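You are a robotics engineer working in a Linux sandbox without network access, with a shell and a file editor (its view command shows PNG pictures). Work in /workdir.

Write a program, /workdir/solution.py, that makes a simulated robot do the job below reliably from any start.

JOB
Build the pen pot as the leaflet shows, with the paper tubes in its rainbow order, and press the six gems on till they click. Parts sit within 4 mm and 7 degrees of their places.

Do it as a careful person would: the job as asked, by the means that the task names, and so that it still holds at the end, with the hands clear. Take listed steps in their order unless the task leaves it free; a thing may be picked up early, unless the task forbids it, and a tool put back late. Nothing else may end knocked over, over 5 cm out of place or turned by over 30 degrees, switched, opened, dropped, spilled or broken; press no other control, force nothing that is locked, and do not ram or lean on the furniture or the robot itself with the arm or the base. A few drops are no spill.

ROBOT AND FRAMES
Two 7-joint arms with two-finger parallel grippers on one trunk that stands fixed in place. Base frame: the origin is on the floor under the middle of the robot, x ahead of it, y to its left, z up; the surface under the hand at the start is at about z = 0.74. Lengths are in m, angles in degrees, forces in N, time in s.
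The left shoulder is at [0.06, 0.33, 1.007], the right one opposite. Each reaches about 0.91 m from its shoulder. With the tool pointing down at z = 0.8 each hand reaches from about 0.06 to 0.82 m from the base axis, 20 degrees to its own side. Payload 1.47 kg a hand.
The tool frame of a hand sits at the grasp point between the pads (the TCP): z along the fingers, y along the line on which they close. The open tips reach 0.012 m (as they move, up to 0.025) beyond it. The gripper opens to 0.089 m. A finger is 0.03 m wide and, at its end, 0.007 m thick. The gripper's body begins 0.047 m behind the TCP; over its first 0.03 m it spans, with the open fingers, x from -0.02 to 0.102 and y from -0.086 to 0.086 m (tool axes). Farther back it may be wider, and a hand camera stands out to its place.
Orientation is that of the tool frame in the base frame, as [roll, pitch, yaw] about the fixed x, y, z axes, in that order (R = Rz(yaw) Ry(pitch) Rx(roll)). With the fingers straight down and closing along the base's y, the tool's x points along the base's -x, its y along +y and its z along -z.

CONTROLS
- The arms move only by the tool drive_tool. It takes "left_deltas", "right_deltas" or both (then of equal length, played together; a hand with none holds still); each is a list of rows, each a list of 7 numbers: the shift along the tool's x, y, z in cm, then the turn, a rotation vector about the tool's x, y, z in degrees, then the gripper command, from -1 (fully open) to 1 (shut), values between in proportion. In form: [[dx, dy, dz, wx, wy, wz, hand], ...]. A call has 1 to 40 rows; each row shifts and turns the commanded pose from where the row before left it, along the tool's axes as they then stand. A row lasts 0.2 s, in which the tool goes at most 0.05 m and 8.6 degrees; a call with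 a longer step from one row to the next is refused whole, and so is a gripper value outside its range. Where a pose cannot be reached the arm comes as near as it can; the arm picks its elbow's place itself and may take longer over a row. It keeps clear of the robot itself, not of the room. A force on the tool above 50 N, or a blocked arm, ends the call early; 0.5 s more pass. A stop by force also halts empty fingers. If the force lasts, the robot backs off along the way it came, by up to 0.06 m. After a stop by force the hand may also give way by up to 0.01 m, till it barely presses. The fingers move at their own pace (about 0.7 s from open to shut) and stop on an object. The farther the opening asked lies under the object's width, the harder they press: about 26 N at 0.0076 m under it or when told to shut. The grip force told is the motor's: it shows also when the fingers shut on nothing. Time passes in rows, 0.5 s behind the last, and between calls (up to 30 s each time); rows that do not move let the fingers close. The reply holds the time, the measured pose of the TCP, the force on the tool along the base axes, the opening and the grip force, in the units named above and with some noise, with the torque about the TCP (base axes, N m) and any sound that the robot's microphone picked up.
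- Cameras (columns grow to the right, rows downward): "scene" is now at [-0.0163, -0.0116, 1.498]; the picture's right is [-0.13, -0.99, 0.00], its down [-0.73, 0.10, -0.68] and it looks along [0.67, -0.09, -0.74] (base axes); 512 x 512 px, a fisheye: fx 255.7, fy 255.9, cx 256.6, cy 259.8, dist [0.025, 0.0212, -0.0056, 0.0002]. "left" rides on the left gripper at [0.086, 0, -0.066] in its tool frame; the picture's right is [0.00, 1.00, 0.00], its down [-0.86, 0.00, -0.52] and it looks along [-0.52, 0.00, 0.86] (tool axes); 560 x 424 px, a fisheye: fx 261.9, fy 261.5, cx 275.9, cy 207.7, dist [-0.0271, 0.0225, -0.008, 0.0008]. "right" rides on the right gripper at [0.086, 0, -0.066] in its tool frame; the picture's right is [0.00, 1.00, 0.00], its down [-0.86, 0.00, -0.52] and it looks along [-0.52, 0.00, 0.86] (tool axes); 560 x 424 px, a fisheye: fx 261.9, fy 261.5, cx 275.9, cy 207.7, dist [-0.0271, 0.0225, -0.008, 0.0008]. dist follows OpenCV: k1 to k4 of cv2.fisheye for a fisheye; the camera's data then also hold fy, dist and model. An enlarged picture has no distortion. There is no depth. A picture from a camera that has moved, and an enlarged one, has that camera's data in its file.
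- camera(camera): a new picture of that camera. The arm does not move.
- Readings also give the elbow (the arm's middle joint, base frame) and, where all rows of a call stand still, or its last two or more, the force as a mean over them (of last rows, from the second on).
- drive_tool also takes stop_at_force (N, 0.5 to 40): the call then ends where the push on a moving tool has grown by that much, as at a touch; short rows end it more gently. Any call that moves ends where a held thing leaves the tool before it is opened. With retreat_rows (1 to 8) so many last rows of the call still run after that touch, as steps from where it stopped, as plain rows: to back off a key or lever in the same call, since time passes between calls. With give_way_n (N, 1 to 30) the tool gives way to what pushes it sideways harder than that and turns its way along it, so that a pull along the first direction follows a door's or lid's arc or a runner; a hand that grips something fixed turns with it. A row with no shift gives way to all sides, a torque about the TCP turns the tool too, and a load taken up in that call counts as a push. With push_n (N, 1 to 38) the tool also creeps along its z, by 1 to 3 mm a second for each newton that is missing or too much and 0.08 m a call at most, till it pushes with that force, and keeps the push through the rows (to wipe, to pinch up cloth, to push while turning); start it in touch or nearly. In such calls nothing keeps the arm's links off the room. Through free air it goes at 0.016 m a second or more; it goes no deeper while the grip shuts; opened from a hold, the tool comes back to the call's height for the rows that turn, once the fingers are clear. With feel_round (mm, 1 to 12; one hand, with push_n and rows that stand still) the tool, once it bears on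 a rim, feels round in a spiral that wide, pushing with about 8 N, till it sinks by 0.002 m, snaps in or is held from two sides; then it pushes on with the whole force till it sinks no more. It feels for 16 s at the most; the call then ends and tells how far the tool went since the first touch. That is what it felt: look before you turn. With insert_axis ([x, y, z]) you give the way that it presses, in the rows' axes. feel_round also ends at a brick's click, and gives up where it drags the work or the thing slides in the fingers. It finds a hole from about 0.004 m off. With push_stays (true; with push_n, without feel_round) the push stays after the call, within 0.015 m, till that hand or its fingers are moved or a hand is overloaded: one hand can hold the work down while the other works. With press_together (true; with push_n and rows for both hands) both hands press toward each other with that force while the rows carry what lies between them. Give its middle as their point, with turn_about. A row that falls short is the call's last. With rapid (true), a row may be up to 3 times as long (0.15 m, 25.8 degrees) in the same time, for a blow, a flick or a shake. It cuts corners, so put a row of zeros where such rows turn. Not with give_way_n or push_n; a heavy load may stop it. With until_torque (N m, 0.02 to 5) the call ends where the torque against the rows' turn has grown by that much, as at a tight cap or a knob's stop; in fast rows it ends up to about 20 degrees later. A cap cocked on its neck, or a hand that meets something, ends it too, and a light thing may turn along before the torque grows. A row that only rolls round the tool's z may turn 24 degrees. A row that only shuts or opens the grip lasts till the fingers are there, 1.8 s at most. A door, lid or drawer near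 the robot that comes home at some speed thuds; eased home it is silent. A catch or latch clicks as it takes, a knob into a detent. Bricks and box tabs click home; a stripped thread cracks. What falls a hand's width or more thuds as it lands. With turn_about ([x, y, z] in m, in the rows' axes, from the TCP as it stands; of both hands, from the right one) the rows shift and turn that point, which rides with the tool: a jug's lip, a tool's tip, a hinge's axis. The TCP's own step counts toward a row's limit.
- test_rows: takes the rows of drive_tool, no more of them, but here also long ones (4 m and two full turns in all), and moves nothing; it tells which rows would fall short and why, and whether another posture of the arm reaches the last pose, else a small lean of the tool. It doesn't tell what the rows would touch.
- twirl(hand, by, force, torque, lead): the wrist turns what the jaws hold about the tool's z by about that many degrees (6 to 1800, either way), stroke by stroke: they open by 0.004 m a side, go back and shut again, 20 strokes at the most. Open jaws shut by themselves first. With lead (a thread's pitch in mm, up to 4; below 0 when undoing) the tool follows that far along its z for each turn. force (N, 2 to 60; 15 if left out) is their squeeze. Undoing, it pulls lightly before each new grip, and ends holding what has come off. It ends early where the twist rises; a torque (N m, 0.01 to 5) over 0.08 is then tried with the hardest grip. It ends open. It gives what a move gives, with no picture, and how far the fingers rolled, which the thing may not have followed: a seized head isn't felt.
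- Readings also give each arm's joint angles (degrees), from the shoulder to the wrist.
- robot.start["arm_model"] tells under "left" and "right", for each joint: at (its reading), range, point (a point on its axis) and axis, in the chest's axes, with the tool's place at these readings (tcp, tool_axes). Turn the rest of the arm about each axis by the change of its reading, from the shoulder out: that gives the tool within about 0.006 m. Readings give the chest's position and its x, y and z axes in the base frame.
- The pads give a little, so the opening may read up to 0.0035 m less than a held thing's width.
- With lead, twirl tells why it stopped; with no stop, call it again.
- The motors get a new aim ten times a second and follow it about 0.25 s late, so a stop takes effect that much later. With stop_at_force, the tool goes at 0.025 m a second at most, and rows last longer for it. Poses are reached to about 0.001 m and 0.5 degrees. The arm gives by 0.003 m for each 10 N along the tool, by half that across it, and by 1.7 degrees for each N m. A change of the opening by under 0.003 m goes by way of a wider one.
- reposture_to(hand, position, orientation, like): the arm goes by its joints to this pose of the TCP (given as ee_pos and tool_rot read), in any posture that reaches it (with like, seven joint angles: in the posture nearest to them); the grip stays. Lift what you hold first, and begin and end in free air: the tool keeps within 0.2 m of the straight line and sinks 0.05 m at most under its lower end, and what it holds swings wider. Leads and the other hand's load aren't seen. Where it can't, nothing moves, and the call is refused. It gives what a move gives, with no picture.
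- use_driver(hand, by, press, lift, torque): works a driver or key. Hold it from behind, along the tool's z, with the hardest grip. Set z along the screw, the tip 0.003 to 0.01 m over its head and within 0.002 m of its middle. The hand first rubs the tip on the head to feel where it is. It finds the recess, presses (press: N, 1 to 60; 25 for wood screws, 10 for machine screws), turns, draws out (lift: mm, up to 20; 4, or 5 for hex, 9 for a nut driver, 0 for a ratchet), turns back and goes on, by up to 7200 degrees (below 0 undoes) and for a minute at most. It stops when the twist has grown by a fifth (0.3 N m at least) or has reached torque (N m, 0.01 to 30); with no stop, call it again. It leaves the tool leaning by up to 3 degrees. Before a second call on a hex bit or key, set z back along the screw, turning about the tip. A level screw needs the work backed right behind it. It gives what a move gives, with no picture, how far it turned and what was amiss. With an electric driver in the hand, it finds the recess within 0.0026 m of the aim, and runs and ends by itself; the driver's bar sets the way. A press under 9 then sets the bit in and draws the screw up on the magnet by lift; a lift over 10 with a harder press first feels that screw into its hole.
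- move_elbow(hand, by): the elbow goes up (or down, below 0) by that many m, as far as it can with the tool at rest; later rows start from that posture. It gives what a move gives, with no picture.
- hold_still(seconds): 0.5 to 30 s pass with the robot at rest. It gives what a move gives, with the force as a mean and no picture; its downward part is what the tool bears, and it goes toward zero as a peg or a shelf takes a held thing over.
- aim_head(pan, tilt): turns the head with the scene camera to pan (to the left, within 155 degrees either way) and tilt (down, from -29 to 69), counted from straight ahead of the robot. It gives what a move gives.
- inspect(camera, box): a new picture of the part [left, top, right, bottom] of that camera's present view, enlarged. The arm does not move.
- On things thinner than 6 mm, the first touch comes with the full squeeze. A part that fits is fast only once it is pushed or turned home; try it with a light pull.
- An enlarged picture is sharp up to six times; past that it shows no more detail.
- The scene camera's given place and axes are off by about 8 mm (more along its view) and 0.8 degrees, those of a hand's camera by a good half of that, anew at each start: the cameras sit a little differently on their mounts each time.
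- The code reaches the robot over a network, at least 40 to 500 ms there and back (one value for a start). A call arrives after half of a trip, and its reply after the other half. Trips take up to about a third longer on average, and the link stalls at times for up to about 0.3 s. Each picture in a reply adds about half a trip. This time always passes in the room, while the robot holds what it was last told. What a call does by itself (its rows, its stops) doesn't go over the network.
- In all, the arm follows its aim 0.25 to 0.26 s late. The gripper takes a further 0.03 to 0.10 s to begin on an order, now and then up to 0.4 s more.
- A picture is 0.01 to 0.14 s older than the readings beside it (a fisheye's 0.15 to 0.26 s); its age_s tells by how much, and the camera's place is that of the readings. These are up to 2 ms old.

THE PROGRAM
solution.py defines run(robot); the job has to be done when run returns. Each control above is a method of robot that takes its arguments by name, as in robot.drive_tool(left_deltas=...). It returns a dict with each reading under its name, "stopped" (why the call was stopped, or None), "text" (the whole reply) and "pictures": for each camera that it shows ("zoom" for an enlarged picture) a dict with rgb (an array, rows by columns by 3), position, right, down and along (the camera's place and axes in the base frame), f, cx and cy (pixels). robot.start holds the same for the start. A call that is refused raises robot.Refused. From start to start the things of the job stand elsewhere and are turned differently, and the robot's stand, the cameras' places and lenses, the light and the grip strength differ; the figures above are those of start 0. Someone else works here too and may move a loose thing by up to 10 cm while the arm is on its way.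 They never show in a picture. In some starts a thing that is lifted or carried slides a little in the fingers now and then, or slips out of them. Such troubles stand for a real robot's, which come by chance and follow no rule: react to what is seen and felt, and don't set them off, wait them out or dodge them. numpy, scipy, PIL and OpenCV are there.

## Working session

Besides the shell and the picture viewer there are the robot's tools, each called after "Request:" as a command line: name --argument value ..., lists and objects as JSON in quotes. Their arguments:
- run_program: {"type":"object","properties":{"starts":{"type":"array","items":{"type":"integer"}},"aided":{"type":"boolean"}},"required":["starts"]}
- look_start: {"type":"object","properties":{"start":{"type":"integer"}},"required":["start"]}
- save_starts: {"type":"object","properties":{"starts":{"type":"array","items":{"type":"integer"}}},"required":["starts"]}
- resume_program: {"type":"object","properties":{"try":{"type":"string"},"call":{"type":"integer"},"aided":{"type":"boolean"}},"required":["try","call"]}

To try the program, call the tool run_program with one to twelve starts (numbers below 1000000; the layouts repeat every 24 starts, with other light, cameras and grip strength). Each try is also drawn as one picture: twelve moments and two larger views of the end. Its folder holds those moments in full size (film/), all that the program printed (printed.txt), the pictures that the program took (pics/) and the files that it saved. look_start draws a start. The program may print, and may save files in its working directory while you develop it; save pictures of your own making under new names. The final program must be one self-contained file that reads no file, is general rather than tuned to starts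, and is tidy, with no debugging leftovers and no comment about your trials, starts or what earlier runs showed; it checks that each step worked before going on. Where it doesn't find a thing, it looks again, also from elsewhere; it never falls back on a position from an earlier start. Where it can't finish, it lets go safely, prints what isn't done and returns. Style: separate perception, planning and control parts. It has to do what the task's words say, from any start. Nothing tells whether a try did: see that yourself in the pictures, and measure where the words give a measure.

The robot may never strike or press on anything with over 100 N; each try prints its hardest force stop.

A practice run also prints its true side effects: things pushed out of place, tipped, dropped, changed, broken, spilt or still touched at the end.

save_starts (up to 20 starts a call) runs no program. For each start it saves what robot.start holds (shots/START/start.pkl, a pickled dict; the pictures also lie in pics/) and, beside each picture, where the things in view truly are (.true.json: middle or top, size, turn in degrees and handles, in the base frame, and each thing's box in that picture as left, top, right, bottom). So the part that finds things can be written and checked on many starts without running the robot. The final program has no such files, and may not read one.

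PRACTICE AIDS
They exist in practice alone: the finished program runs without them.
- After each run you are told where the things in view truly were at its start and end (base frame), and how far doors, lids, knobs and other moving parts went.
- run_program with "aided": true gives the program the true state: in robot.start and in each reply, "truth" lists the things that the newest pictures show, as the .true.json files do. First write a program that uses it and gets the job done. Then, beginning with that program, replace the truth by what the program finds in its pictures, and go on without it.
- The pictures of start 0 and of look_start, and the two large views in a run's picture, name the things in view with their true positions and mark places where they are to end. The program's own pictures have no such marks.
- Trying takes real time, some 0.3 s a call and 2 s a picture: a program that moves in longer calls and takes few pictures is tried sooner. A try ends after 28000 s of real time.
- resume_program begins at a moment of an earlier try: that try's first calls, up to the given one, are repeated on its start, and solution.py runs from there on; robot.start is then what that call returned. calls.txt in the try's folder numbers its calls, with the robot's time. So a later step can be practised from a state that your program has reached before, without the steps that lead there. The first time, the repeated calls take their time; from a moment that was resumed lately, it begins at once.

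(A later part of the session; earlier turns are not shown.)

```bash
cd /workdir && cat src/a_kit.py src/d_control.py; cat dev.py; cat hv.py b1.py b2.py
```

```text
"""Build the pen pot: twelve paper tubes in rainbow order, the liner, the collar and six gems.

The head camera finds the parts, the hand cameras measure them. Every part is looked at before it is
gripped, again in the hand, and once more in its place. Lengths are in m and angles in degrees.

Sections: geometry, the kit, perception, planning, control, the job.
"""
import math
from collections import Counter
from contextlib import suppress
from copy import copy
from dataclasses import dataclass, replace
from functools import cached_property, lru_cache
from itertools import combinations, cycle, product

import cv2
import numpy as np
from scipy.signal import correlate
from scipy.spatial.transform import Rotation

# ======================================================================================================
# Geometry
# ======================================================================================================

AHEAD, LEFT, UP = np.eye(3)


def unit(v):
    return v / (np.linalg.norm(v, axis=-1, keepdims=True) + 1e-12)


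def dot(a, b):
    return np.sum(a * b, axis=-1, keepdims=True)


def wrap(angle, period=360):
    return (angle + period / 2) % period - period / 2


def turn(axis, angle):
    return cv2.Rodrigues(np.radians(angle) * np.asarray(axis, float))[0]


def turn_between(R, S):
    """The rotation vector that takes orientation R to S, in R's own axes."""
    return Rotation.from_matrix(R.T @ S).as_rotvec(degrees=True)


def heading(v):
    return np.degrees(np.arctan2(v[..., 1], v[..., 0]))


def toward(angle):
    a = np.radians(angle)
    return np.stack([np.cos(a), np.sin(a), np.zeros_like(a)], -1)


def apart(a, b):
    """Distance as seen from above."""
    return np.linalg.norm((a - b)[..., :2], axis=-1)


def ring(radius, height=0.0, count=48):
    return radius * toward(np.arange(count) * 360 / count) + height * UP


def angle_between(a, b):
    return math.degrees(math.acos(np.clip(unit(a) @ unit(b), -1, 1)))


def tipped_to(axis):
    """The least rotation that takes the vertical to this axis."""
    return turn(toward(heading(axis) + 90), angle_between(axis, UP))


class Pose:
    """A place and an orientation; called with points, it maps them out of its own frame."""

    def __init__(self, p=(0, 0, 0), R=np.eye(3)):
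        self.p, self.R = np.array(p, float), np.array(R, float)

    def __call__(self, points):
        return np.asarray(points, float) @ self.R.T + self.p

    def __matmul__(self, other):
        return Pose(self(other.p), self.R @ other.R)

    def inverse(self):
        return Pose(-self.p @ self.R, self.R.T)

    def shifted(self, by):
        return Pose(self.p + by, self.R)

    def nudged(self, step, axes=np.eye(3), pivot=None):
        """Shifted by step[:3] along the axes and turned by step[3:] about them."""
        pivot = self.p if pivot is None else pivot
        spin = turn(axes @ step[3:], 1)
        return Pose(pivot + spin @ (self.p - pivot) + axes @ step[:3], spin @ self.R)

    @property
    def axis(self):
        return self.R[:, 2]

    @property
    def tilt(self):
        return angle_between(self.axis, UP)


# ======================================================================================================
# The kit
# ======================================================================================================

@dataclass(frozen=True)
class Kind:
    """A round part. Its frame has the origin in the middle of its foot and z along its axis."""
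    name: str
    radius: float
    height: float
    bore: float
    socket: float  # the radius of the hole in its foot
    profile: tuple  # (radius, height) of the circles that bound its outside, from the foot up

    @cached_property
    def hull(self):
        return np.vstack([ring(r, h, 24) for r, h in self.profile])

    @cached_property
    def shell(self):
        """Points all over its wall and top."""
        wall = [(self.radius, h) for h in np.linspace(0, self.height, 2 + int(self.height / 0.012))]
        top = [(r, self.height) for r in np.arange(self.bore, self.radius - 0.004, 0.008)]
        return np.vstack([ring(r, h, 6 + int(r / 0.0015)) for r, h in wall + top])


TUBE = Kind("tube", 0.007, 0.095, 0.00415, 0.00415, ((0.007, 0), (0.007, 0.095)))
LINER = Kind("liner", 0.0215, 0.094, 0.018, 0.0, ((0.0175, 0), (0.0215, 0.006), (0.0215, 0.094)))
COLLAR = Kind("collar", 0.04375, 0.019, 0.0184, 0.0184, ((0.04375, 0), (0.04375, 0.019)))
GEM = Kind("gem", 0.007, 0.0125, 0.0, 0.0025, ((0.007, 0), (0.007, 0.0056), (0.007, 0.0089), (0.004, 0.0125)))
STORE_PEG = Kind("peg", 0.0035, 0.020, 0.0, 0.0, ((0.0035, 0), (0.0035, 0.020)))
GEM_CUP, GEM_STONE = (np.vstack([ring(*circle, 24) for circle in GEM.profile[part]]) for part in np.s_[:2, 1:])
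GEM_SOCKET = np.array([ring(GEM.socket, depth, 12) for depth in (0, 0.004)])

RAINBOW = ("red", "orange", "yellow", "green", "blue", "purple")
FIRST_PEG = -90  # the leaflet starts with red on the right and goes anticlockwise; a stud lines up with it
STEPS = [(TUBE, colour) for colour in RAINBOW * 2] + [(LINER, "brown"), (COLLAR, "black")] + [(GEM, "pink")] * 6
COLLAR_STEP = STEPS.index((COLLAR, "black"))

# Heights are above the mat; dowels hold the base in its place on it.
MAT_THICKNESS, MAT_BOUNDS = 0.008, np.array([(-0.19, -0.40), (0.13, 0.40)])
WALL = -0.62  # the table stands against a wall, this far to the side of the base
BASE_RADIUS, BASE_HEIGHT = 0.050, 0.012
BEAD_CIRCLE, BEAD_HEIGHT, BEAD_COUNT = 0.046, 0.0134, 72
PEG_CIRCLE, PEG_HEIGHT = 0.0296, 0.036
RING_HEIGHT = BASE_HEIGHT + TUBE.height
COLLAR_SEAT = RING_HEIGHT - 0.011
STUD_CIRCLE, STUD_HEIGHT = 0.0315, 0.0045
STUDS = ring(STUD_CIRCLE, COLLAR.height, 6)
STUD_GLINTS = STUDS + 0.003 * UP
COLLAR_TRIM = np.vstack([STUDS + STUD_HEIGHT * UP, *(ring(0.0447, z, 70) for z in np.linspace(0, COLLAR.height, 5))])
BASE_DISC = np.vstack([ring(BASE_RADIUS + 0.003, z) for z in (0, BASE_HEIGHT)])
UNDER_COLLAR = np.vstack([ring(0.0447, z) for z in np.linspace(0, COLLAR_SEAT + COLLAR.height, 12)])
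BASE_SHELL = np.vstack([ring(BASE_RADIUS, BASE_HEIGHT),
                        *(peg + ring(0.0035, PEG_HEIGHT, 6) for peg in ring(PEG_CIRCLE, 0, 12)),
                        *(dowel + ring(0.005, 0.009, 8) for dowel in ring(0.056, 0, 8)[1::2])])
MAT_RIM = np.vstack([np.linspace((x, y, 0), (u, v, 0), 150)
                     for (x, y), (u, v) in combinations(product(*MAT_BOUNDS.T), 2) if x == u or y == v])


@dataclass(eq=False)
class Part:
    kind: Kind
    colour: str
    pose: Pose
    score: float = 0.0  # how well the picture bears it out, 0 to 1

    @property
    def middle(self):
        return self.pose((0, 0, self.kind.height / 2))

    @property
    def top(self):
        return self.pose((0, 0, self.kind.height))

    @property
    def hull(self):
        return self.pose(self.kind.hull)

    @property
    def lowest(self):
        return self.hull[:, 2].min()

    @property
    def stands(self):
        return self.pose.tilt < 20

    def surroundings(self, margin):
        hull = self.kind.hull
        return self.pose(hull + margin * (unit(hull * (1, 1, 0)) + UP * (2 * hull[:, 2:] / self.kind.height - 1)))

    def at(self, pose):
        return replace(self, pose=pose)

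    def end_for_end(self):
        return self.at(self.pose @ Pose(self.kind.height * UP, turn(LEFT, 180)))

    def __str__(self):
        return f"{self.colour} tube" if self.kind is TUBE else self.kind.name


def part_about(kind, colour, middle, axis, score=0.0):
    return Part(kind, colour, Pose(middle - axis * kind.height / 2, tipped_to(axis)), score)


def rest_height(kind, axis):
    """How high the middle of such a part lies over a flat floor, with its axis pointing this way."""
    return -part_about(kind, "", np.zeros(3), axis).lowest


@dataclass
class Leaflet:
    """The leaning board behind the work. Its frame lies on the lower edge of its face, x into it and y along it."""
    foot: Pose
    half_width: float
    SLOPE, HEIGHT, OVER_TABLE = math.tan(math.radians(29)), 0.28, 0.006

    def clearance(self, points):
        x, y, z = np.moveaxis(self.foot.inverse()(points), -1, 0)
        before = (z * self.SLOPE - x) / math.hypot(1, self.SLOPE)
        return np.max([before, -x, np.abs(y) - self.half_width, z - self.HEIGHT], axis=0)

    @property
    def corners(self):
        return self.foot([(z * self.SLOPE, y * self.half_width, z) for y in (-1, 1) for z in (0.003, self.HEIGHT)])


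class Trouble(Exception):
    """A step did not work."""


# ======================================================================================================
# Control
# ======================================================================================================

CAMERA_MOUNT = Pose((0.0863, 0, -0.0664), np.array([[0, 1, 0], [-0.8563, 0, -0.5165], [-0.5165, 0, 0.8563]]).T)
PARKING = {"left": Pose((0.22, 0.39, 1.1), attitude(-15, 20)), "right": Pose((0.22, -0.39, 1.1), attitude(15, 20))}
PARKED_JOINTS = [-25, -75, -7, 147, 7, 93, -42]  # the arms' joints count as mirror images
TABLE_HEIGHT = 0.74


class Rig:
    """The robot's controls, with the newest readings."""

    def __init__(self, robot):
        self.robot, self.readings, self.snaps = robot, dict(robot.start), 0

    def call(self, control, **arguments):
        try:
            reply = getattr(self.robot, control)(**arguments)
        except self.robot.Refused as refusal:
            raise Trouble(f"{control} was refused: {refusal}") from refusal
        self.readings.update(reply)
        self.snaps += any(line.startswith("heard") and "snap" in line for line in reply["text"].splitlines())
        return reply

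    def enlarge(self, name, lens, camera, points):
        """An enlarged picture that takes in the points, as far as the camera sees them."""
        size = np.array(lens["rgb"].shape[1::-1])
        pixels = fisheye_pixels(lens, camera, points).clip(0, size)
        half = np.clip(np.ptp(pixels, axis=0).max() / 2, size[0] / 12, size[1] / 2)
        middle = np.clip((pixels.min(axis=0) + pixels.max(axis=0)) / 2, half, size - half)
        box = [int(edge) for edge in (*(middle - half), *(middle + half))]
        return self.call("inspect", camera=name, box=box)["pictures"]["zoom"]


def camera_of(picture):
    return Pose(picture["position"], np.column_stack([picture["right"], picture["down"], picture["along"]]))


def view_of(picture, camera, tool=None):
    return View(picture["rgb"].astype(np.float32), camera, picture["f"], (picture["cx"], picture["cy"]), tool)


class Head:
    def __init__(self, rig):
        self.rig = rig

    def look(self, pan=0, tilt=52):
        """The table before the robot in one sharp picture of standard brightness."""
        self.rig.call("aim_head", pan=pan, tilt=tilt)
        plain = self.rig.call("camera", camera="scene")["pictures"]["scene"]
        strips = Pose(R=turn(UP, pan))([[(x, y + side, TABLE_HEIGHT) for x in (0.28, 0.95) for side in (-0.22, 0.22)]
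                                        for y in (-0.4, 0, 0.4)])
        pictures = [self.rig.enlarge("scene", plain, camera_of(plain), strip) for strip in strips]
        tiles = [view_of(picture, camera_of(picture)) for picture in pictures]
        view = stitch(tiles, np.vstack([*strips, *(strips + 0.06 * UP)]), 1000)
        return view.tinted(150 / np.median(view.rgb[..., 1][view.rgb[..., 1] > 0]))


class Arm:
    """An arm with its hand and camera. The load is the part that it holds, posed in the tool's frame."""

    def __init__(self, rig, side):
        self.rig, self.side = rig, side
        self.lens, self.mount, self.gains = rig.robot.start["pictures"][side], CAMERA_MOUNT, 1.0
        self.aim, self.asked, self.load, self.parked = self.pose, WIDE_OPEN, None, False

    @property
    def pose(self):
        R = Rotation.from_euler("xyz", self.rig.readings[self.side + "_tool_rot"], degrees=True).as_matrix()
        return Pose(self.rig.readings[self.side + "_ee_pos"], R)

    @property
    def opening(self):
        return round(self.rig.readings[self.side + "_opening"], 3)

    @property
    def held(self):
        return self.load.at(self.pose @ self.load.pose)

    @property
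    def fingers(self):
        """The pieces of the hand that show in its own camera."""
        return list(self.pose(hand_corners(self.opening)[:7]))

    def look(self, points):
        picture = self.rig.enlarge(self.side, self.lens, self.pose @ self.mount, points)
        return view_of(picture, self.pose @ self.mount, self.pose).tinted(self.gains)

    def rows_to(self, target, pace):
        spin = turn_between(self.aim.R, target.R)
        count = math.ceil(max(np.linalg.norm(target.p - self.aim.p) / pace, np.linalg.norm(spin) / 8.4, 1))
        shifts = [(target.p - self.aim.p) / count @ self.aim.R @ turn(spin, i / count) for i in range(count)]
        self.aim = target
        return [np.r_[100 * shift, spin / count, 1 - 2 * self.asked / WIDE_OPEN].tolist() for shift in shifts]

    @property
    def astray(self):
        return (np.linalg.norm(self.pose.p - self.aim.p) > 0.006
                or np.linalg.norm(turn_between(self.aim.R, self.pose.R)) > 3)

    def drive(self, poses, pace, **options):
        """Send the rows that lead through the poses. Returns why they were stopped, or None."""
        rows = [row for pose in poses for row in self.rows_to(pose, pace)]
        self.parked = False
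        for first in range(0, len(rows), 40):
            reply = self.rig.call("drive_tool", **{self.side + "_deltas": rows[first:first + 40]}, **options)
            if reply["stopped"]:
                self.aim = self.pose
                return reply["stopped"]
        return None

    def follow(self, poses, pace=0.045, rest=2, **options):
        """Drive through the poses, at most pace a row, and rest. Returns whether a touch stopped the hand."""
        poses, guarded = [*poses] + [poses[-1]] * rest, "stop_at_force" in options
        stopped = self.drive(poses, pace, **options)
        if self.load and self.asked == 0 and self.opening < HOLDS[self.load.kind].width / 2:
            stopped = "the held thing left the tool"
        if stopped and "left the tool" in stopped:
            lost, self.load = self.load, None
            if lost:
                raise Trouble(f"the {lost} slipped out of the fingers")
            stopped = self.drive(poses, pace, **options)
        if guarded and stopped:
            return True
        if self.astray:
            stopped = self.drive([self.aim] * 4, pace)
        if self.astray and np.linalg.norm(self.pose.p - self.aim.p) < 0.015:
            self.aim = self.pose
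            stopped = self.drive(poses[-1:] * 3, pace)
        if stopped or self.astray:
            self.aim = self.pose
            raise Trouble(f"the {self.side} arm did not get through: {stopped or 'it fell short'}")
        # The arm's own aim cannot be read: the one kept here leans toward where the arm is found to be.
        self.aim = Pose((self.aim.p + self.pose.p) / 2, self.aim.R @ turn(turn_between(self.aim.R, self.pose.R), 0.5))
        return False

    @property
    def elbow_out(self):
        """Whether the elbow has swung out to the side of the line from the shoulder to the wrist."""
        shoulder, elbow = SHOULDERS[self.side], np.array(self.rig.readings[self.side + "_elbow"])
        sideways = toward(heading(wrist_of(self.side, self.pose) - shoulder) + math.copysign(90, shoulder[1]))
        return not self.parked and (elbow - shoulder) @ sideways > 0.05

    def raise_elbow(self):
        if self.elbow_out:
            with suppress(Trouble):
                self.rig.call("move_elbow", hand=self.side, by=0.15)

    def travel(self, bench, target, opening=None):
        """Go up, across and down; the fingers take the new opening on the way."""
        widest = max(self.opening, opening or 0)
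        rising, sinking = (way_up(bench, pose, widest, self.load) for pose in (self.aim, target))
        way = crossing(bench, self.side, rising[-1], sinking[-1], widest, self.load)
        if sinking[-1].p[2] > target.p[2] + 0.002:
            way += sinking[::-1] + [target]
        if rising[-1].p[2] > self.aim.p[2] + 0.002:
            if self.elbow_out or opening not in (None, self.asked):
                self.follow(rising + rising[-1:], rest=0)
            else:
                way = rising + rising[-1:] + way
        self.raise_elbow()
        self.asked = opening or self.asked
        self.follow(way)

    def reach(self, target, pace, **options):
        """Move straight there, and again while the readings put the hand off. Returns whether a touch stopped it."""
        for _ in range(3):
            if self.follow([target], pace, **options):
                return True
            if np.linalg.norm(self.pose.p - target.p) < 0.0012:
                break
        return False

    def bring(self, goal, pace=0.03, **options):
        """Move straight until the load has this pose."""
        return self.follow([goal @ self.load.pose.inverse()], pace, **options)

    def ease_to(self, goal):
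        """The same with care, where nothing should be in the way."""
        if self.bring(goal, 0.005, stop_at_force=6):
            raise Trouble(f"something is in the way of the {self.load}")

    def line_up(self, goal, pace=0.03, within=0.0005):
        """Bring the load there, and again while the readings put its foot off to the side."""
        for _ in range(4):
            self.bring(goal, pace)
            if apart(self.held.pose.p, goal.p) < within:
                break

    def grip(self, opening):
        self.asked = opening
        self.drive([self.aim] * 2, 1)

    def rise(self, by):
        self.follow([self.aim.shifted(by * UP)])

    def park(self, bench=None):
        """Take the hand out of the way of the other and of the head's view."""
        if self.parked:
            return
        if bench:
            self.follow(way_up(bench, self.aim, self.opening, self.load), rest=0)
            with suppress(Trouble):
                self.follow([drawn_in(bench, self.side, self.aim.shifted(0.06 * UP), self.opening)], rest=0)
        self.raise_elbow()
        target = PARKING[self.side]
        self.rig.call("reposture_to", hand=self.side, position=target.p.tolist(), like=PARKED_JOINTS,
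                      orientation=Rotation.from_matrix(target.R).as_euler("xyz", degrees=True).tolist())
        self.aim, self.parked = self.pose, True


# ---- development hooks (not part of the final program) ----
import pickle, time, traceback, sys
np.set_printoptions(precision=1, suppress=True, linewidth=200)
VIEWS, STATE, JOINTS = [], {}, []
_print, LOG = print, []
def print(*a, file=None):
    line = ' '.join(map(str, a)); LOG.append(line)
    if not line.startswith('['): _print(f"{STATE['b'].rig.readings['clock']:.0f}s step {len(STATE['b'].bench.built) if STATE['b'].bench else '-'}", line.replace('; trying again', '')[:150])
def _t(): return f"[{STATE['b'].rig.readings['clock']:6.1f} #{STATE['n']}]"
def _tell(p):
    if not isinstance(p, Part): return str(p)
    return f"{p} foot{p.pose.p*1000} top{p.top*1000} tilt {p.pose.tilt:.1f} yaw {heading(p.pose.R[:,0]):.1f} sc {p.score:.2f}"
_call = Rig.call
def call(self, control, **a):
    STATE['n'] = STATE.get('n', 0) + 1
    r = _call(self, control, **a)
    extra = [l for l in r['text'].split('\n') if l.startswith('heard')] + ([r['stopped'][:75]] if r['stopped'] else [])
    if extra: print(_t(), '   >>', extra)
    if control == 'drive_tool':
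        side = 'left' if 'left_deltas' in a else 'right'; arm = STATE['b'].arms[side]; q = r[side + '_joint angles']
        JOINTS.append((STATE['n'], side, arm.pose.p, arm.pose.R, q, r[side + '_elbow']))
        if q[5] < 15 or abs(q[4]) > 100 or max(abs(q[0]), abs(q[2]), abs(q[6])) > 165: print(_t(), '   !! joints', side, q, f'bend {bend_of(side, arm.pose):.0f} twist {twist_of(side, arm.pose):.0f}')
    return r
Rig.call = call
def _keep(view, tag, **k):
    VIEWS.append(dict(n=STATE['n'], tag=tag, jpg=cv2.imencode('.png', (view.rgb/1.5).clip(0,255).astype(np.uint8))[1], camera=(view.camera.p, view.camera.R), f=view.focal, c=view.centre,
                      tool=view.tool and (view.tool.p, view.tool.R), bare=cv2.imencode('.png', view.bare)[1], **{a: [(p.kind.name, p.colour, p.pose.p, p.pose.R, p.score) for p in v if p] for a, v in k.items()}))
DEPTH = [0]
def _wrap(name, pick):
    f = globals()[name]
    def g(view, *a, **k):
        DEPTH[0] += 1
        try: r = f(view, *a, **k)
        finally: DEPTH[0] -= 1
        if not DEPTH[0]:
            like = a[pick]; vs = view if isinstance(view, list) else [view]
            for v in vs: _keep(v, name, like=[like], got=[r])
            print(_t(), f'  v{len(VIEWS)-1}', name, f'x{len(vs)}' * (len(vs) > 1), _tell(r), '' if r is None else f'd_top{(r.top-like.top)*1000} d_foot{(r.pose.p-like.pose.p)*1000}')
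        return r
    globals()[name] = g
for _n, _i in (('sight', 0), ('measure_held', 0), ('measure_at', 0), ('fit_outline', 0), ('measure_fallen', 0)): _wrap(_n, _i)
_next = Planner.next_move
def next_move(self, goals):
    t = time.process_time(); m = _next(self, goals)
    print(_t(), '  plan', f'{time.process_time()-t:.1f}s picks {len(self.picks)}', m and f"{m.side} cost {m.cost:.1f} tool tilt {180-m.pick.tilt:.0f} twist {twist_of(m.side, m.pick):.0f} " + ('direct' if m.goals is goals else f'to tilts {sorted({round(g.tilt) for g in m.goals})}'))
    return m
Planner.next_move = next_move
_notice = Bench.notice
def notice(self, view, screens=()):
    old = list(self.loose); _notice(self, view, screens); _keep(view, 'notice', like=old, got=self.loose)
    new = [p for p in self.loose if not any(q.kind is p.kind and q.colour == p.colour and apart(p.middle, q.middle) < .008 and p.stands == q.stands for q in old)]
    gone = [p for p in old if not any(q.kind is p.kind and q.colour == p.colour and apart(p.middle, q.middle) < .008 and p.stands == q.stands for q in self.loose)]
    sh = lambda L: ' '.join(f"{p}{p.middle[:2]*1000}{'' if p.stands else 'L'}:{p.score:.2f}" for p in L)
    print(_t(), f'  v{len(VIEWS)-1} notice', len(self.loose), ('NEW ' + sh(new) if new and old else ''), ('GONE ' + sh(gone) if gone else ''))
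Bench.notice = notice
_cal = calibrate
def calibrate(shots, mounts, base):
    m, b, e = _cal(shots, mounts, base)
    print(_t(), 'calib', [len(s[2]) for s in shots], 'base', b.p*1000, f'{heading(b.R[:,0]):.2f} misfit {e*1000:.2f}', [((m[h].p-CAMERA_MOUNT.p)*1000, turn_between(CAMERA_MOUNT.R, m[h].R)*10) for h in m])
    for s in shots: _keep(s[1], 'beads')
    return m, b, e
calibrate.__name__ = 'calibrate'
_fetch = Builder.fetch
def fetch(self, part, goals):
    print(_t(), 'STEP', len(self.bench.built), _tell(part))
    arm, g = _fetch(self, part, goals)
    print(_t(), '  took', arm.side, f'twist {twist_of(arm.side, arm.pose):.0f} lean {np.degrees(np.arcsin(arm.pose.R[2,0])):.0f} open {self.rig.readings[arm.side+"_opening"]}', 'direct' if g is goals else 'ASIDE')
    return arm, g
Builder.fetch = fetch
_bring = Arm.bring
def bring(self, goal, pace=0.03, **o):
    before = (self.held.pose.p-goal.p)*1000
    r = _bring(self, goal, pace, **o)
    if o: print(_t(), '  guarded from', before, 'to', (self.held.pose.p-goal.p)*1000, 'F', self.rig.readings[self.side+'_wrist_force'], f'twist {twist_of(self.side, self.pose):.0f}')
    return r
Arm.bring = bring
_init = Builder.__init__
def init(self, robot):
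    STATE['b'] = self; _init(self, robot)
Builder.__init__ = init
def _pp(p): return p and (p.kind.name, p.colour, p.pose.p, p.pose.R, p.score)
def _up(t): return t and Part({k.name: k for k in (TUBE, LINER, COLLAR, GEM, STORE_PEG)}[t[0]], t[1], Pose(t[2], t[3]), t[4])
STATES = {}
def dump_state(b):
    B = b.bench
    if b.head_error is not None: STATES[STATE['n']] = dict(base=(B.base.p, B.base.R), leaf=(B.leaflet.foot.p, B.leaflet.foot.R, B.leaflet.half_width), built={s: _pp(p) for s, p in B.built.items()},
        loose=[_pp(p) for p in B.loose], pegs=[_pp(p) for p in B.pegs], err=b.head_error, step=b.step, snaps=b.rig.snaps,
        arms={s: (a.mount.p, a.mount.R, a.gains, a.aim.p, a.aim.R, a.asked, a.parked, {k: v for k, v in a.lens.items() if k != 'rgb'}) for s, a in b.arms.items()})
def load_state(b, d):
    B = b.bench = Bench(Pose(*d['base']), Leaflet(Pose(*d['leaf'][:2]), d['leaf'][2])); B.built = {s: _up(p) for s, p in d['built'].items()}
    B.loose, B.pegs, b.head_error, b.step, b.rig.snaps = [_up(p) for p in d['loose']], [_up(p) for p in d['pegs']], d['err'], d['step'], d['snaps']
    for s, a in b.arms.items():
        t = d['arms'][s]; a.mount, a.gains, a.aim, a.asked, a.parked, a.lens = Pose(t[0], t[1]), t[2], Pose(t[3], t[4]), t[5], t[6], dict(t[7], rgb=np.zeros((424, 560, 3)))
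def _marked(name):
    f = getattr(Builder, name)
    def g(self):
        if not any(a.load for a in self.arms.values()): dump_state(self)
        return f(self)
    setattr(Builder, name, g)
_marked('go_on'); _marked('recover')
_travel = Arm.travel
def travel(self, bench, target, opening=None):
    _travel(self, bench, target, opening)
    e = np.linalg.norm(self.pose.p - target.p); el = self.rig.readings[self.side + '_elbow']
    if e > 0.005 or bench.off_wall(np.array(el)) < 0.17: print(_t(), f'   !! travel off {e*1000:.1f} elbow gap {bench.off_wall(np.array(el))*1000:.0f}')
Arm.travel = travel
_run = run
def run(robot):
    try: _run(robot)
    except Exception: traceback.print_exc(file=sys.stdout)
    finally: pickle.dump(STATES, open('states.pkl', 'wb')); pickle.dump(VIEWS, open('views.pkl', 'wb')); pickle.dump(JOINTS, open('joints.pkl', 'wb')); print(_t(), 'end'); open('log.txt', 'w').write('\n'.join(LOG) + '\n')
_lip = Builder.look_into_pot
def look_into_pot(self, arm, radius):
    v = _lip(self, arm, radius); P = list(self.bench.built.values()); _keep(v, 'ring', got=P)
    print(_t(), f'  v{len(VIEWS)-1} ring', [round(float(sample(v.share(p.colour), v.project(p.pose(ring((p.kind.radius + p.kind.bore) / 2, p.kind.height, 24)))).mean()), 2) for p in P])
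    return v
Builder.look_into_pot = look_into_pot
_cc = Builder.centre_collar
def centre_collar(self, arm):
    a = arm.held.pose.p; n = STATE['n']; _cc(self, arm); s = self.bench.seated(self.step).pose.p
    print(_t(), '  centre from', (a - s) * 1000, 'to', (arm.held.pose.p - s) * 1000, 'calls', STATE['n'] - n, 'F', self.rig.readings[arm.side + '_wrist_force'])
Builder.centre_collar = centre_collar
"""head views of runs, rebuilt from their pics"""
from tl import *
import json,glob,os
def pic(f):
    d=json.load(open(f[:-4]+'.json')); d['rgb']=cv2.imread(f)[:,:,::-1]; return d
def head_views(run):
    fs=sorted(glob.glob(f'runs/{run}/pics/*.png')); out=[]
    for i,f in enumerate(fs):
        if f.endswith('scene.png') and '000_' not in f and all(g.endswith('zoom.png') for g in fs[i+1:i+4]): out.append(fs[i+1:i+4])
    return out
def head_view(fs,pan=0):
    ps=[pic(f) for f in fs]; tiles=[view_of(p,camera_of(p)) for p in ps]
    strips = Pose(R=turn(UP, pan))([[(x, y + side, TABLE_HEIGHT) for x in (0.28, 0.95) for side in (-0.22, 0.22)] for y in (-0.4, 0, 0.4)])
    view = stitch(tiles, np.vstack([*strips, *(strips + 0.06 * UP)]), 1000)
    return view.tinted(150 / np.median(view.rgb[..., 1][view.rgb[..., 1] > 0]))
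from hv import *
BASES={0:(.695,-.105),1:(.645,-.055),2:(.645,-.055),3:(.695,.045),5:(.695,.045),9:(.695,.045),4:(.695,-.005),6:(.595,.045),7:(.545,-.055),8:(.545,.045),10:(.545,-.105),11:(.595,-.005)}
def firsts(pat='02[02-9]'):
    seen=set()
    for r in sorted(glob.glob(f'runs/{pat}_start*'))[::-1]:
        r=r[5:]; k=int(r.split('start')[1])
        if k in seen or not head_views(r): continue
        seen.add(k); yield r,k,head_view(head_views(r)[0]),np.r_[BASES[k%24],.748]
if __name__=='__main__':
  inside = np.vstack([ring(0.041, 0, 24), ring(0.006, 0, 6), ring(0.0485, 0, 24)])
  pegs = ring(PEG_CIRCLE, PEG_HEIGHT - BASE_HEIGHT - 0.006, 60)
  for r,k,v,b in firsts():
    out=[]
    for s,p in find_discs(v,.76,inside,ring(0.059,-.004,32)):
        if s<.3: continue
        S=lambda im,pts,o=0.: sample(im,v.project(p+pts),o)
        bl=v.share('black'); h,sa,va=v.hsv; around=ring(.07,-.012,48)
        out.append(f"{'*' if apart(p,b)<.04 else ' '}{s:.2f} mid {S(bl,ring(.004,0,8)).mean():.2f} {S(bl,ring(.014,0,24)).mean():.2f} pale {1-S(bl,pegs,1.).mean():.2f} wood {np.mean((S(sa,around)>.22)&(abs(S(h,around)-35)<15)):.2f} b {len(find_beads(v,p-.012*UP)[0])}")
    print(r[4:],' |'.join(out[:4]))
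from b1 import *
for r,k,v,b in firsts():
    t=time.time(); L=sorted(find_bases(v,.748),key=lambda x:-x[0]); w=v.tinted(white_balance(v,L[0][1]))
    print(r[9:],f'{L[0][0]:.2f}',(L[0][1]-b)[:2]*1000,(find_beads(w,L[0][1])[1]-L[0][1])[:2]*1000,f'next {L[1][0]:.2f} {time.time()-t:.1f}s',white_balance(v,L[0][1])*100,end=' ; ')
```

```bash
cd /workdir && sed -n 1,380p src/b_perception.py
```

```text
# ======================================================================================================
# Perception
# ======================================================================================================

MAT_RGB = np.array([178.0, 150.0, 108.0])  # pictures are balanced so that the mat has this colour
HUES = {  # hue, its half range, least and most saturation
    "red": (0, 14, 0.50, 2), "orange": (22, 7, 0.58, 2), "yellow": (49, 9, 0.55, 2),
    "green": (120, 50, 0.30, 2), "blue": (218, 25, 0.22, 2), "purple": (278, 28, 0.25, 2),
    "pink": (328, 18, 0.40, 2), "brown": (30, 8, 0.51, 2), "cream": (42, 25, 0.09, 0.28),
}
LYING = toward(np.arange(0, 180, 5.0))
ALL_WAYS = np.vstack([ring(math.sin(a), math.cos(a), 1 + round(28 * math.sin(a))) for a in np.linspace(0, math.pi, 15)])


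def ramp(x, middle, width):
    return np.clip((x - middle) / width + 0.5, 0, 1)


def blurred(image, sigma):
    return cv2.GaussianBlur(image, (0, 0), sigma)


def sample(image, pixels, outside=0.0):
    """The image's values at an array of sub-pixel places."""
    flat = pixels.reshape(-1, 2).astype(np.float32)
    block = np.vstack([flat, np.zeros((-len(flat) % 1024, 2), np.float32)]).reshape(-1, 1024, 2)
    values = cv2.remap(image, block, None, cv2.INTER_LINEAR, borderValue=(outside,) * 4)
    return values.reshape(-1, *image.shape[2:])[:len(flat)].reshape(pixels.shape[:-1] + image.shape[2:])


def covers(polygon, pixel):
    return cv2.pointPolygonTest(polygon, tuple(pixel), False) >= 0


class View:
    """An undistorted picture and the pose of the camera that took it."""

    def __init__(self, rgb, camera, focal, centre, tool=None):
        self.rgb, self.camera, self.focal, self.centre = rgb, camera, focal, np.array(centre, float)
        self.tool, self._shares = tool, {}

    def project(self, points):
        local = (np.asarray(points) - self.camera.p) @ self.camera.R
        return self.centre + self.focal * local[..., :2] / np.maximum(local[..., 2:], 1e-3)

    def on_level(self, pixels, z):
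        flat = (np.asarray(pixels) - self.centre) / self.focal
        rays = np.concatenate([flat, np.ones_like(flat[..., :1])], -1) @ self.camera.R.T
        return self.camera.p + rays * (z - self.camera.p[2]) / np.minimum(rays[..., 2:], -1e-3)

    def scale(self, point):
        """Pixels a metre at this point."""
        return self.focal / max((point - self.camera.p) @ self.camera.axis, 1e-3)

    def shows(self, pixels):
        return np.all((pixels >= 0) & (pixels <= np.array(self.rgb.shape[1::-1]) - 1), axis=-1)

    def tinted(self, gains):
        return View(self.rgb * np.float32(gains), self.camera, self.focal, self.centre, self.tool)

    def silhouette(self, points):
        return cv2.convexHull(np.round(self.project(points)).clip(-30000, 30000).astype(np.int32))

    @cached_property
    def bare(self):
        """1 where the picture counts, 0 where it is screened off."""
        return np.ones(self.rgb.shape[:2], np.uint8)

    def mask(self, points):
        return cv2.fillConvexPoly(np.zeros_like(self.bare), self.silhouette(points), 1) & self.bare

    def without(self, screens=(), parts=()):
        """The view without what lies behind the screens (sets of points), and without the pixels of the parts."""
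        view = copy(self)
        for patch in (*map(self.mask, screens), *(patch_seen(self, part, 0.0015) for part in parts)):
            view.bare = view.bare & (1 - patch)
        return view

    def hides(self, part, share):
        """Whether more than this share of the part is screened off."""
        return sample(self.bare, self.project(part.hull)).mean() < 1 - share

    def has_in_sight(self, part, others):
        """Whether the part lies in the picture, with neither a screen nor one of the others before it."""
        distance = np.linalg.norm(part.top - self.camera.p)
        nearer = [other.hull for other in others
                  if other is not part and np.linalg.norm(other.top - self.camera.p) < distance]
        return self.shows(self.project(part.surroundings(0.006))).all() and not self.without(nearer).hides(part, 0.2)

    @cached_property
    def hsv(self):
        return cv2.split(cv2.cvtColor(blurred(self.rgb, 0.8), cv2.COLOR_RGB2HSV))

    @cached_property
    def redness(self):
        return np.log((self.rgb[..., 0] + 12) / (self.rgb[..., 1] + 12))

    @cached_property
    def tones(self):
        """The picture scaled so that a clear edge is a step of 1, and a fourth layer that sets off pink."""
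        return blurred(np.dstack([np.sqrt(self.rgb) / 1.5, 5 * self.redness.clip(0.05, 0.6)]), 1.0)

    def share(self, colour):
        """How far each pixel has this colour, 0 to 1."""
        if colour not in self._shares:
            hue, saturation, value = self.hsv
            if colour == "black":
                share = ramp(-value, -85, 30) * ramp(-saturation * value, -22, 10)
            else:
                middle, spread, least, most = HUES[colour]
                if colour in ("red", "orange"):  # shade makes orange deeper and redder, the mat's sheen makes red paler
                    hue = hue + 25 * (saturation - 0.75)
                share = (ramp(-np.abs(wrap(hue - middle)), -spread, spread / 2) * ramp(saturation, least, 0.08)
                         * ramp(-saturation, -most, 0.08) * ramp(saturation * value, 12, 8))
            self._shares[colour] = share.astype(np.float32)
        return self._shares[colour] * self.bare

    def spots(self, colour, spacing):
        """Pixels of this colour, on a grid."""
        step = max(1, int(spacing))
        return np.argwhere(self.share(colour)[::step, ::step] > 0.4)[:, ::-1] * float(step)


def fisheye_pixels(lens, camera, points):
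    """Where the points lie in the plain picture of a camera with this lens."""
    local = camera.inverse()(points)
    off_axis = np.hypot(local[:, 0], local[:, 1]) + 1e-9
    angle = np.arctan2(off_axis, local[:, 2])
    radius = angle * np.polyval([*lens["dist"][::-1], 1], angle ** 2)
    return local[:, :2] * (radius / off_axis)[:, None] * (lens["f"], lens["fy"]) + (lens["cx"], lens["cy"])


def stitch(views, corners, focal):
    """One picture from several enlargements of the same camera, just wide enough for the corners."""
    pixels = View(None, views[0].camera, focal, (0, 0)).project(corners)
    centre, size = -pixels.min(0), np.ptp(pixels, axis=0).astype(int)
    whole = np.zeros((size[1], size[0], 3), np.float32)
    for view in sorted(views, key=lambda v: v.focal):
        k = focal / view.focal
        warp = np.column_stack([k * np.eye(2), centre - k * view.centre])
        cv2.warpAffine(view.rgb, warp, tuple(map(int, size)), whole, borderMode=cv2.BORDER_TRANSPARENT)
    return View(whole, views[0].camera, focal, centre)


def white_balance(view, base):
    """Gains that give the mat round the base its standard colour."""
    pixels = view.project(base + np.vstack([ring(r, 0, 90) for r in (0.065, 0.075, 0.085)]))
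    colours = sample(view.rgb, pixels[view.shows(pixels)])
    brightness = colours.sum(axis=1)
    return (MAT_RGB / np.median(colours[brightness >= np.median(brightness)], axis=0)).astype(np.float32)


# ---------------------------------------------- Finding -----------------------------------------------

def best_of(scores, places, least, spacing, count=8):
    """Indices of the highest scores that keep their distance from each other."""
    chosen, scores = [], scores.copy()
    while len(chosen) < count and len(scores) and scores.max() > least:
        chosen.append(int(scores.argmax()))
        scores[apart(places, places[chosen[-1]]) < spacing] = -1
    return chosen


def find_discs(view, level, inside, outside):
    """Places on a level where the picture is black at the offsets inside and not at those outside.

    Returns (score, place), the best first.
    """
    black = view.share("black")
    scale = view.scale(view.on_level(np.array(black.shape[::-1]) / 2, level))
    spots = view.spots("black", 0.008 * scale)
    cells = np.round(view.on_level(spots, level)[:, None, :2] / 0.008 + ring(4, 0, 8)[:, :2]).reshape(-1, 2)
    cells = np.unique(cells[np.abs(cells).max(axis=1) < 150], axis=0)
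    if not len(cells):
        return []

    def contrast(places):
        return (sample(black, view.project(places[:, None] + inside)).mean(axis=1)
                - sample(black, view.project(places[:, None] + outside), 0.5).mean(axis=1))

    places = np.column_stack([cells * 0.008, np.full(len(cells), level)])
    fine = np.mgrid[-6:7, -6:7, :1].reshape(3, -1).T * 0.001
    found = []
    for i in best_of(contrast(places), places, 0.1, 0.04):
        scores = contrast(places[i] + fine)
        found.append((float(scores.max()), places[i] + fine[scores >= scores.max() - 0.02].mean(axis=0)))
    return sorted(found, key=lambda f: -f[0])


def find_bases(view, mat):
    """Places at mat level, each rated from 0 to 1, that look like the base: a black disc with pale pegs and beads."""
    inside = np.vstack([ring(0.041, 0, 24), ring(0.006, 0, 6), ring(0.0485, 0, 24)])
    pegs = ring(PEG_CIRCLE, PEG_HEIGHT - BASE_HEIGHT - 0.006, 60)
    for score, place in find_discs(view, mat + BASE_HEIGHT, inside, ring(0.059, -0.004, 32)):
        pale = 1 - sample(view.share("black"), view.project(place + pegs), 1.0).mean()
        beads, middle = find_beads(view, place - BASE_HEIGHT * UP)
        yield score * min(pale / 0.5, 1) * len(beads) / BEAD_COUNT, middle


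def find_collars(view, mat):
    inside = np.vstack([ring(0.023, 0, 16), ring(0.031, 0, 20), ring(0.040, 0, 32)])
    outside = np.vstack([ring(0.054, -0.009, 32), ring(0.008, -0.004, 8), ring(0.003, -0.004, 3)])
    level = [Part(COLLAR, "black", Pose(place - COLLAR.height * UP), score)
             for score, place in find_discs(view, mat + COLLAR.height, inside, outside) if score > 0.4]
    return level + [replace(part, score=0.3 * part.score) for part in find_patches(view, COLLAR, "black", mat, 0.2)]


def rod_contrast(view, kind, colour, middles, axis):
    """How much better the colour fills the outline of each cylinder than the band round it."""
    sight = unit(middles - view.camera.p)
    side = unit(np.cross(axis, sight))
    along = np.cross(sight, side)
    bulge = np.cross(axis, side)
    bulge *= np.sign(dot(bulge, along))
    half, r, gap = axis * kind.height / 2, kind.radius, 0.003
    inside = [half * s + side * r * t for s in np.linspace(-1, 1, 7) for t in (-0.5, 0, 0.5)]
    inside += [(half + bulge * r * 0.6) * s for s in (-1, -1, 1, 1)]
    flanks = [half * s + side * (r + gap) * t for s in np.linspace(-0.9, 0.9, 5) for t in (-1, 1)]
    ends = [(half + bulge * r + along * gap * t) * s for s in (-1, 1) for t in (0.7, 2)]

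    def mean(offsets):
        return sample(view.share(colour), view.project(middles + np.array(offsets))).mean(axis=0)

    return mean(inside) - 0.7 * mean(flanks) - 0.3 * mean(ends)


def top_contrast(view, kind, colour, tops):
    """How much better the colour fills the top of each standing cylinder than the band beyond it."""
    face = ring((kind.radius + kind.bore) / 2, 0, 8)[:, None]
    beyond = (kind.radius + 0.003) * toward(heading(tops - view.camera.p) + np.linspace(-90, 90, 5)[:, None])
    inside, outside = (sample(view.share(colour), view.project(tops + offsets)) for offsets in (face, beyond))
    return inside.mean(axis=0) - outside.mean(axis=0)


def rod_spots(view, kind, colour, mat):
    scale = view.scale(view.on_level(np.array(view.rgb.shape[1::-1]) / 2, mat + kind.height / 2))
    return view.spots(colour, max(0.002, kind.radius / 6) * scale)


def find_standing(view, kind, colour, mat):
    """Upright tubes or liners. Their sides mirror the mat when seen from above, so the tops count double."""
    tops = view.on_level(rod_spots(view, kind, colour, mat), mat + kind.height)
    if not len(tops):
        return []
    middles = tops - kind.height / 2 * UP
    scores = (top_contrast(view, kind, colour, tops) + rod_contrast(view, kind, colour, middles, UP)) / 2
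    return [part_about(kind, colour, middles[i], UP, float(scores[i]))
            for i in best_of(scores, middles, 0.35, 2 * kind.radius)]


def find_lying(view, kind, colour, mat):
    """Tubes or liners that lie on their sides."""
    places = view.on_level(rod_spots(view, kind, colour, mat), mat + kind.radius)
    rods = []
    for axis in LYING if len(places) else ():
        spine = places + np.multiply.outer(np.linspace(-0.45, 0.45, 5), axis * kind.height)[:, None]
        middles = places[sample(view.share(colour), view.project(spine)).mean(axis=0) > 0.5]
        if len(middles):
            scores = rod_contrast(view, kind, colour, middles, axis)
            rods += [(scores[i], middles[i], axis) for i in best_of(scores, middles, 0.35, 2 * kind.radius, 4)]
    if not rods:
        return []
    scores, middles, axes = map(np.array, zip(*rods))
    return [part_about(kind, colour, middles[i], axes[i], float(scores[i]))
            for i in best_of(scores, middles, 0.35, 2 * kind.radius)]


def find_patches(view, kind, colour, mat, least):
    """Patches of the colour, taken for standing parts and rated by how near their size is to such a part's."""
    _, _, stats, centres = cv2.connectedComponentsWithStats((view.share(colour) > 0.5).astype(np.uint8))
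    parts, height = [], 0.64 * kind.height
    for area, centre in zip(stats[1:, cv2.CC_STAT_AREA], centres[1:]):
        place = view.on_level(centre, mat + height)
        size = area / (2.7 * (kind.radius * view.scale(place)) ** 2)
        if least < size < 4:
            parts.append(Part(kind, colour, Pose(place - height * UP), min(size, 1.0)))
    return sorted(parts, key=lambda part: -part.score)


def explained(view, part, others, margin=0.0):
    """Whether the patch of the picture that shows the part may belong to one of the others."""
    outlines = [view.silhouette(other.surroundings(margin)) for other in others]
    spine = view.project(np.linspace(part.pose.p, part.top, 9))
    return np.mean([any(covers(polygon, pixel) for polygon in outlines) for pixel in spine]) > 0.4


def distinct(view, parts):
    """The parts, best first, without those that only explain the same patch of the picture again."""
    kept = []
    for part in sorted(parts, key=lambda p: -p.score):
        if not explained(view, part, kept):
            kept.append(part)
    return kept


def find_parts(view, kind, colour, mat):
    """Likely places of such parts, the best first; good to a few millimetres."""
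    if kind is GEM:
        return find_patches(view, kind, colour, mat, 0.04)
    if kind is COLLAR:
        return find_collars(view, mat)
    lying = [replace(rod, score=rod.score - 0.2) for rod in find_lying(view, kind, colour, mat)]
    return distinct(view, find_standing(view, kind, colour, mat) + lying)


def find_leaflet(view, base):
    """The leaflet, from the lower edge of the cream patch behind the base; None if not seen."""
    cell, origin = 0.002, base + (Leaflet.OVER_TABLE - MAT_THICKNESS) * UP
    grid = origin + np.moveaxis(np.mgrid[0.08:0.45:cell, -0.5:0.5:cell, :1], 0, -1)[:, :, 0]
    cream = (blurred(sample(view.share("cream"), view.project(grid)), 1) > 0.5).astype(np.uint8)
    cream = cv2.morphologyEx(cream, cv2.MORPH_OPEN, np.ones((5, 5), np.uint8))
    count, labels, stats, _ = cv2.connectedComponentsWithStats(cream)
    large = [i for i in range(1, count) if stats[i, cv2.CC_STAT_AREA] * cell ** 2 > 0.004]
    if not large:
        return None
    hull = cv2.approxPolyDP(cv2.convexHull(cv2.findNonZero(np.isin(labels, large).astype(np.uint8))), 3, True)
    corners = grid[hull[:, 0, 1], hull[:, 0, 0]]
    edges = [(a, b) for a, b in zip(corners, np.roll(corners, 1, axis=0))
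             if 0.3 < abs(a[1] - b[1]) < 0.6 and abs(a[0] - b[0]) < 0.5 * abs(a[1] - b[1])]
    if not edges:
        return None
    a, b = min(edges, key=lambda edge: edge[0][0] + edge[1][0])
    return Leaflet(Pose((a + b) / 2, turn(UP, wrap(heading(a - b) - 90, 180))), apart(a, b) / 2 + 0.015)


# --------------------------------------------- Measuring ----------------------------------------------

def robust_fit(misfit, x, trust=1.0, rounds=4):
    """Least squares that lets outliers go; misfits and unknowns both come in units of their spread."""
    for _ in range(rounds):
        errors = misfit(x)
        slopes = np.column_stack([(misfit(x + step) - errors) / 1e-4 for step in 1e-4 * np.eye(len(x))])
        step = np.zeros(len(x))
        for _ in range(5):
            weighted = slopes.T * trust / (1 + (errors + slopes @ step) ** 2)
            step = -np.linalg.solve(weighted @ slopes + np.eye(len(x)), weighted @ errors + x)
        x = x + step
    return x


def glints(view, size, point):
    """Pixels of the pale grey dots, of about this size, that lie on black: beads and studs."""
    sigma = 0.28 * size * view.scale(point)
    grey = np.minimum(view.rgb.min(axis=2), 130)
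    peak = blurred(grey, sigma) - blurred(grey, 2.8 * sigma)
    window = np.ones((2 * int(1.5 * sigma) + 1,) * 2, np.uint8)
    _, saturation, _ = view.hsv
    rows, columns = np.nonzero((peak == cv2.dilate(peak, window)) & (peak > 5) & (saturation < 0.3)
                               & (blurred(view.share("black"), 4 * sigma) > 0.3))
    pixels = np.column_stack([columns, rows]).astype(float)
    if len(pixels):
        for step in np.eye(2):
            before, here, after = (sample(peak, pixels + k * step) for k in (-1, 0, 1))
            pixels += np.outer(np.clip(0.5 * (before - after) / (before - 2 * here + after - 1e-9), -1, 1), step)
    return pixels


def find_beads(view, near):
    """Pixels of the beads round the base's rim, and the middle of their circle."""
    pixels = glints(view, 0.003, near)
    places = view.on_level(pixels, near[2] + BEAD_HEIGHT)
    trials = near + np.mgrid[-20:21, -20:21, :1].reshape(3, -1).T * 0.0015
    distances = apart(trials[:, None], places[None])
    radii = BEAD_CIRCLE * np.linspace(0.94, 1.06, 7)
    hits = np.abs(distances - radii[:, None, None]) < 0.0016
    radius, trial = np.unravel_index(hits.sum(axis=2).argmax(), hits.shape[:2])
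    return pixels[hits[radius, trial]], trials[trial]


def peg_phase(view, base):
    """Direction of the pegs, within their spacing, from the pale dots they make on the black base."""
    angles = np.arange(360.0)
    tips = view.project(base + PEG_CIRCLE * toward(angles) + (PEG_HEIGHT - 0.002) * UP)
    return np.sum(sample(view.hsv[2], tips) * np.exp(12j * np.radians(angles)))


def calibrate(shots, mounts, base):
    """Fit the hand cameras' mounts and the base's pose to the beads.
```

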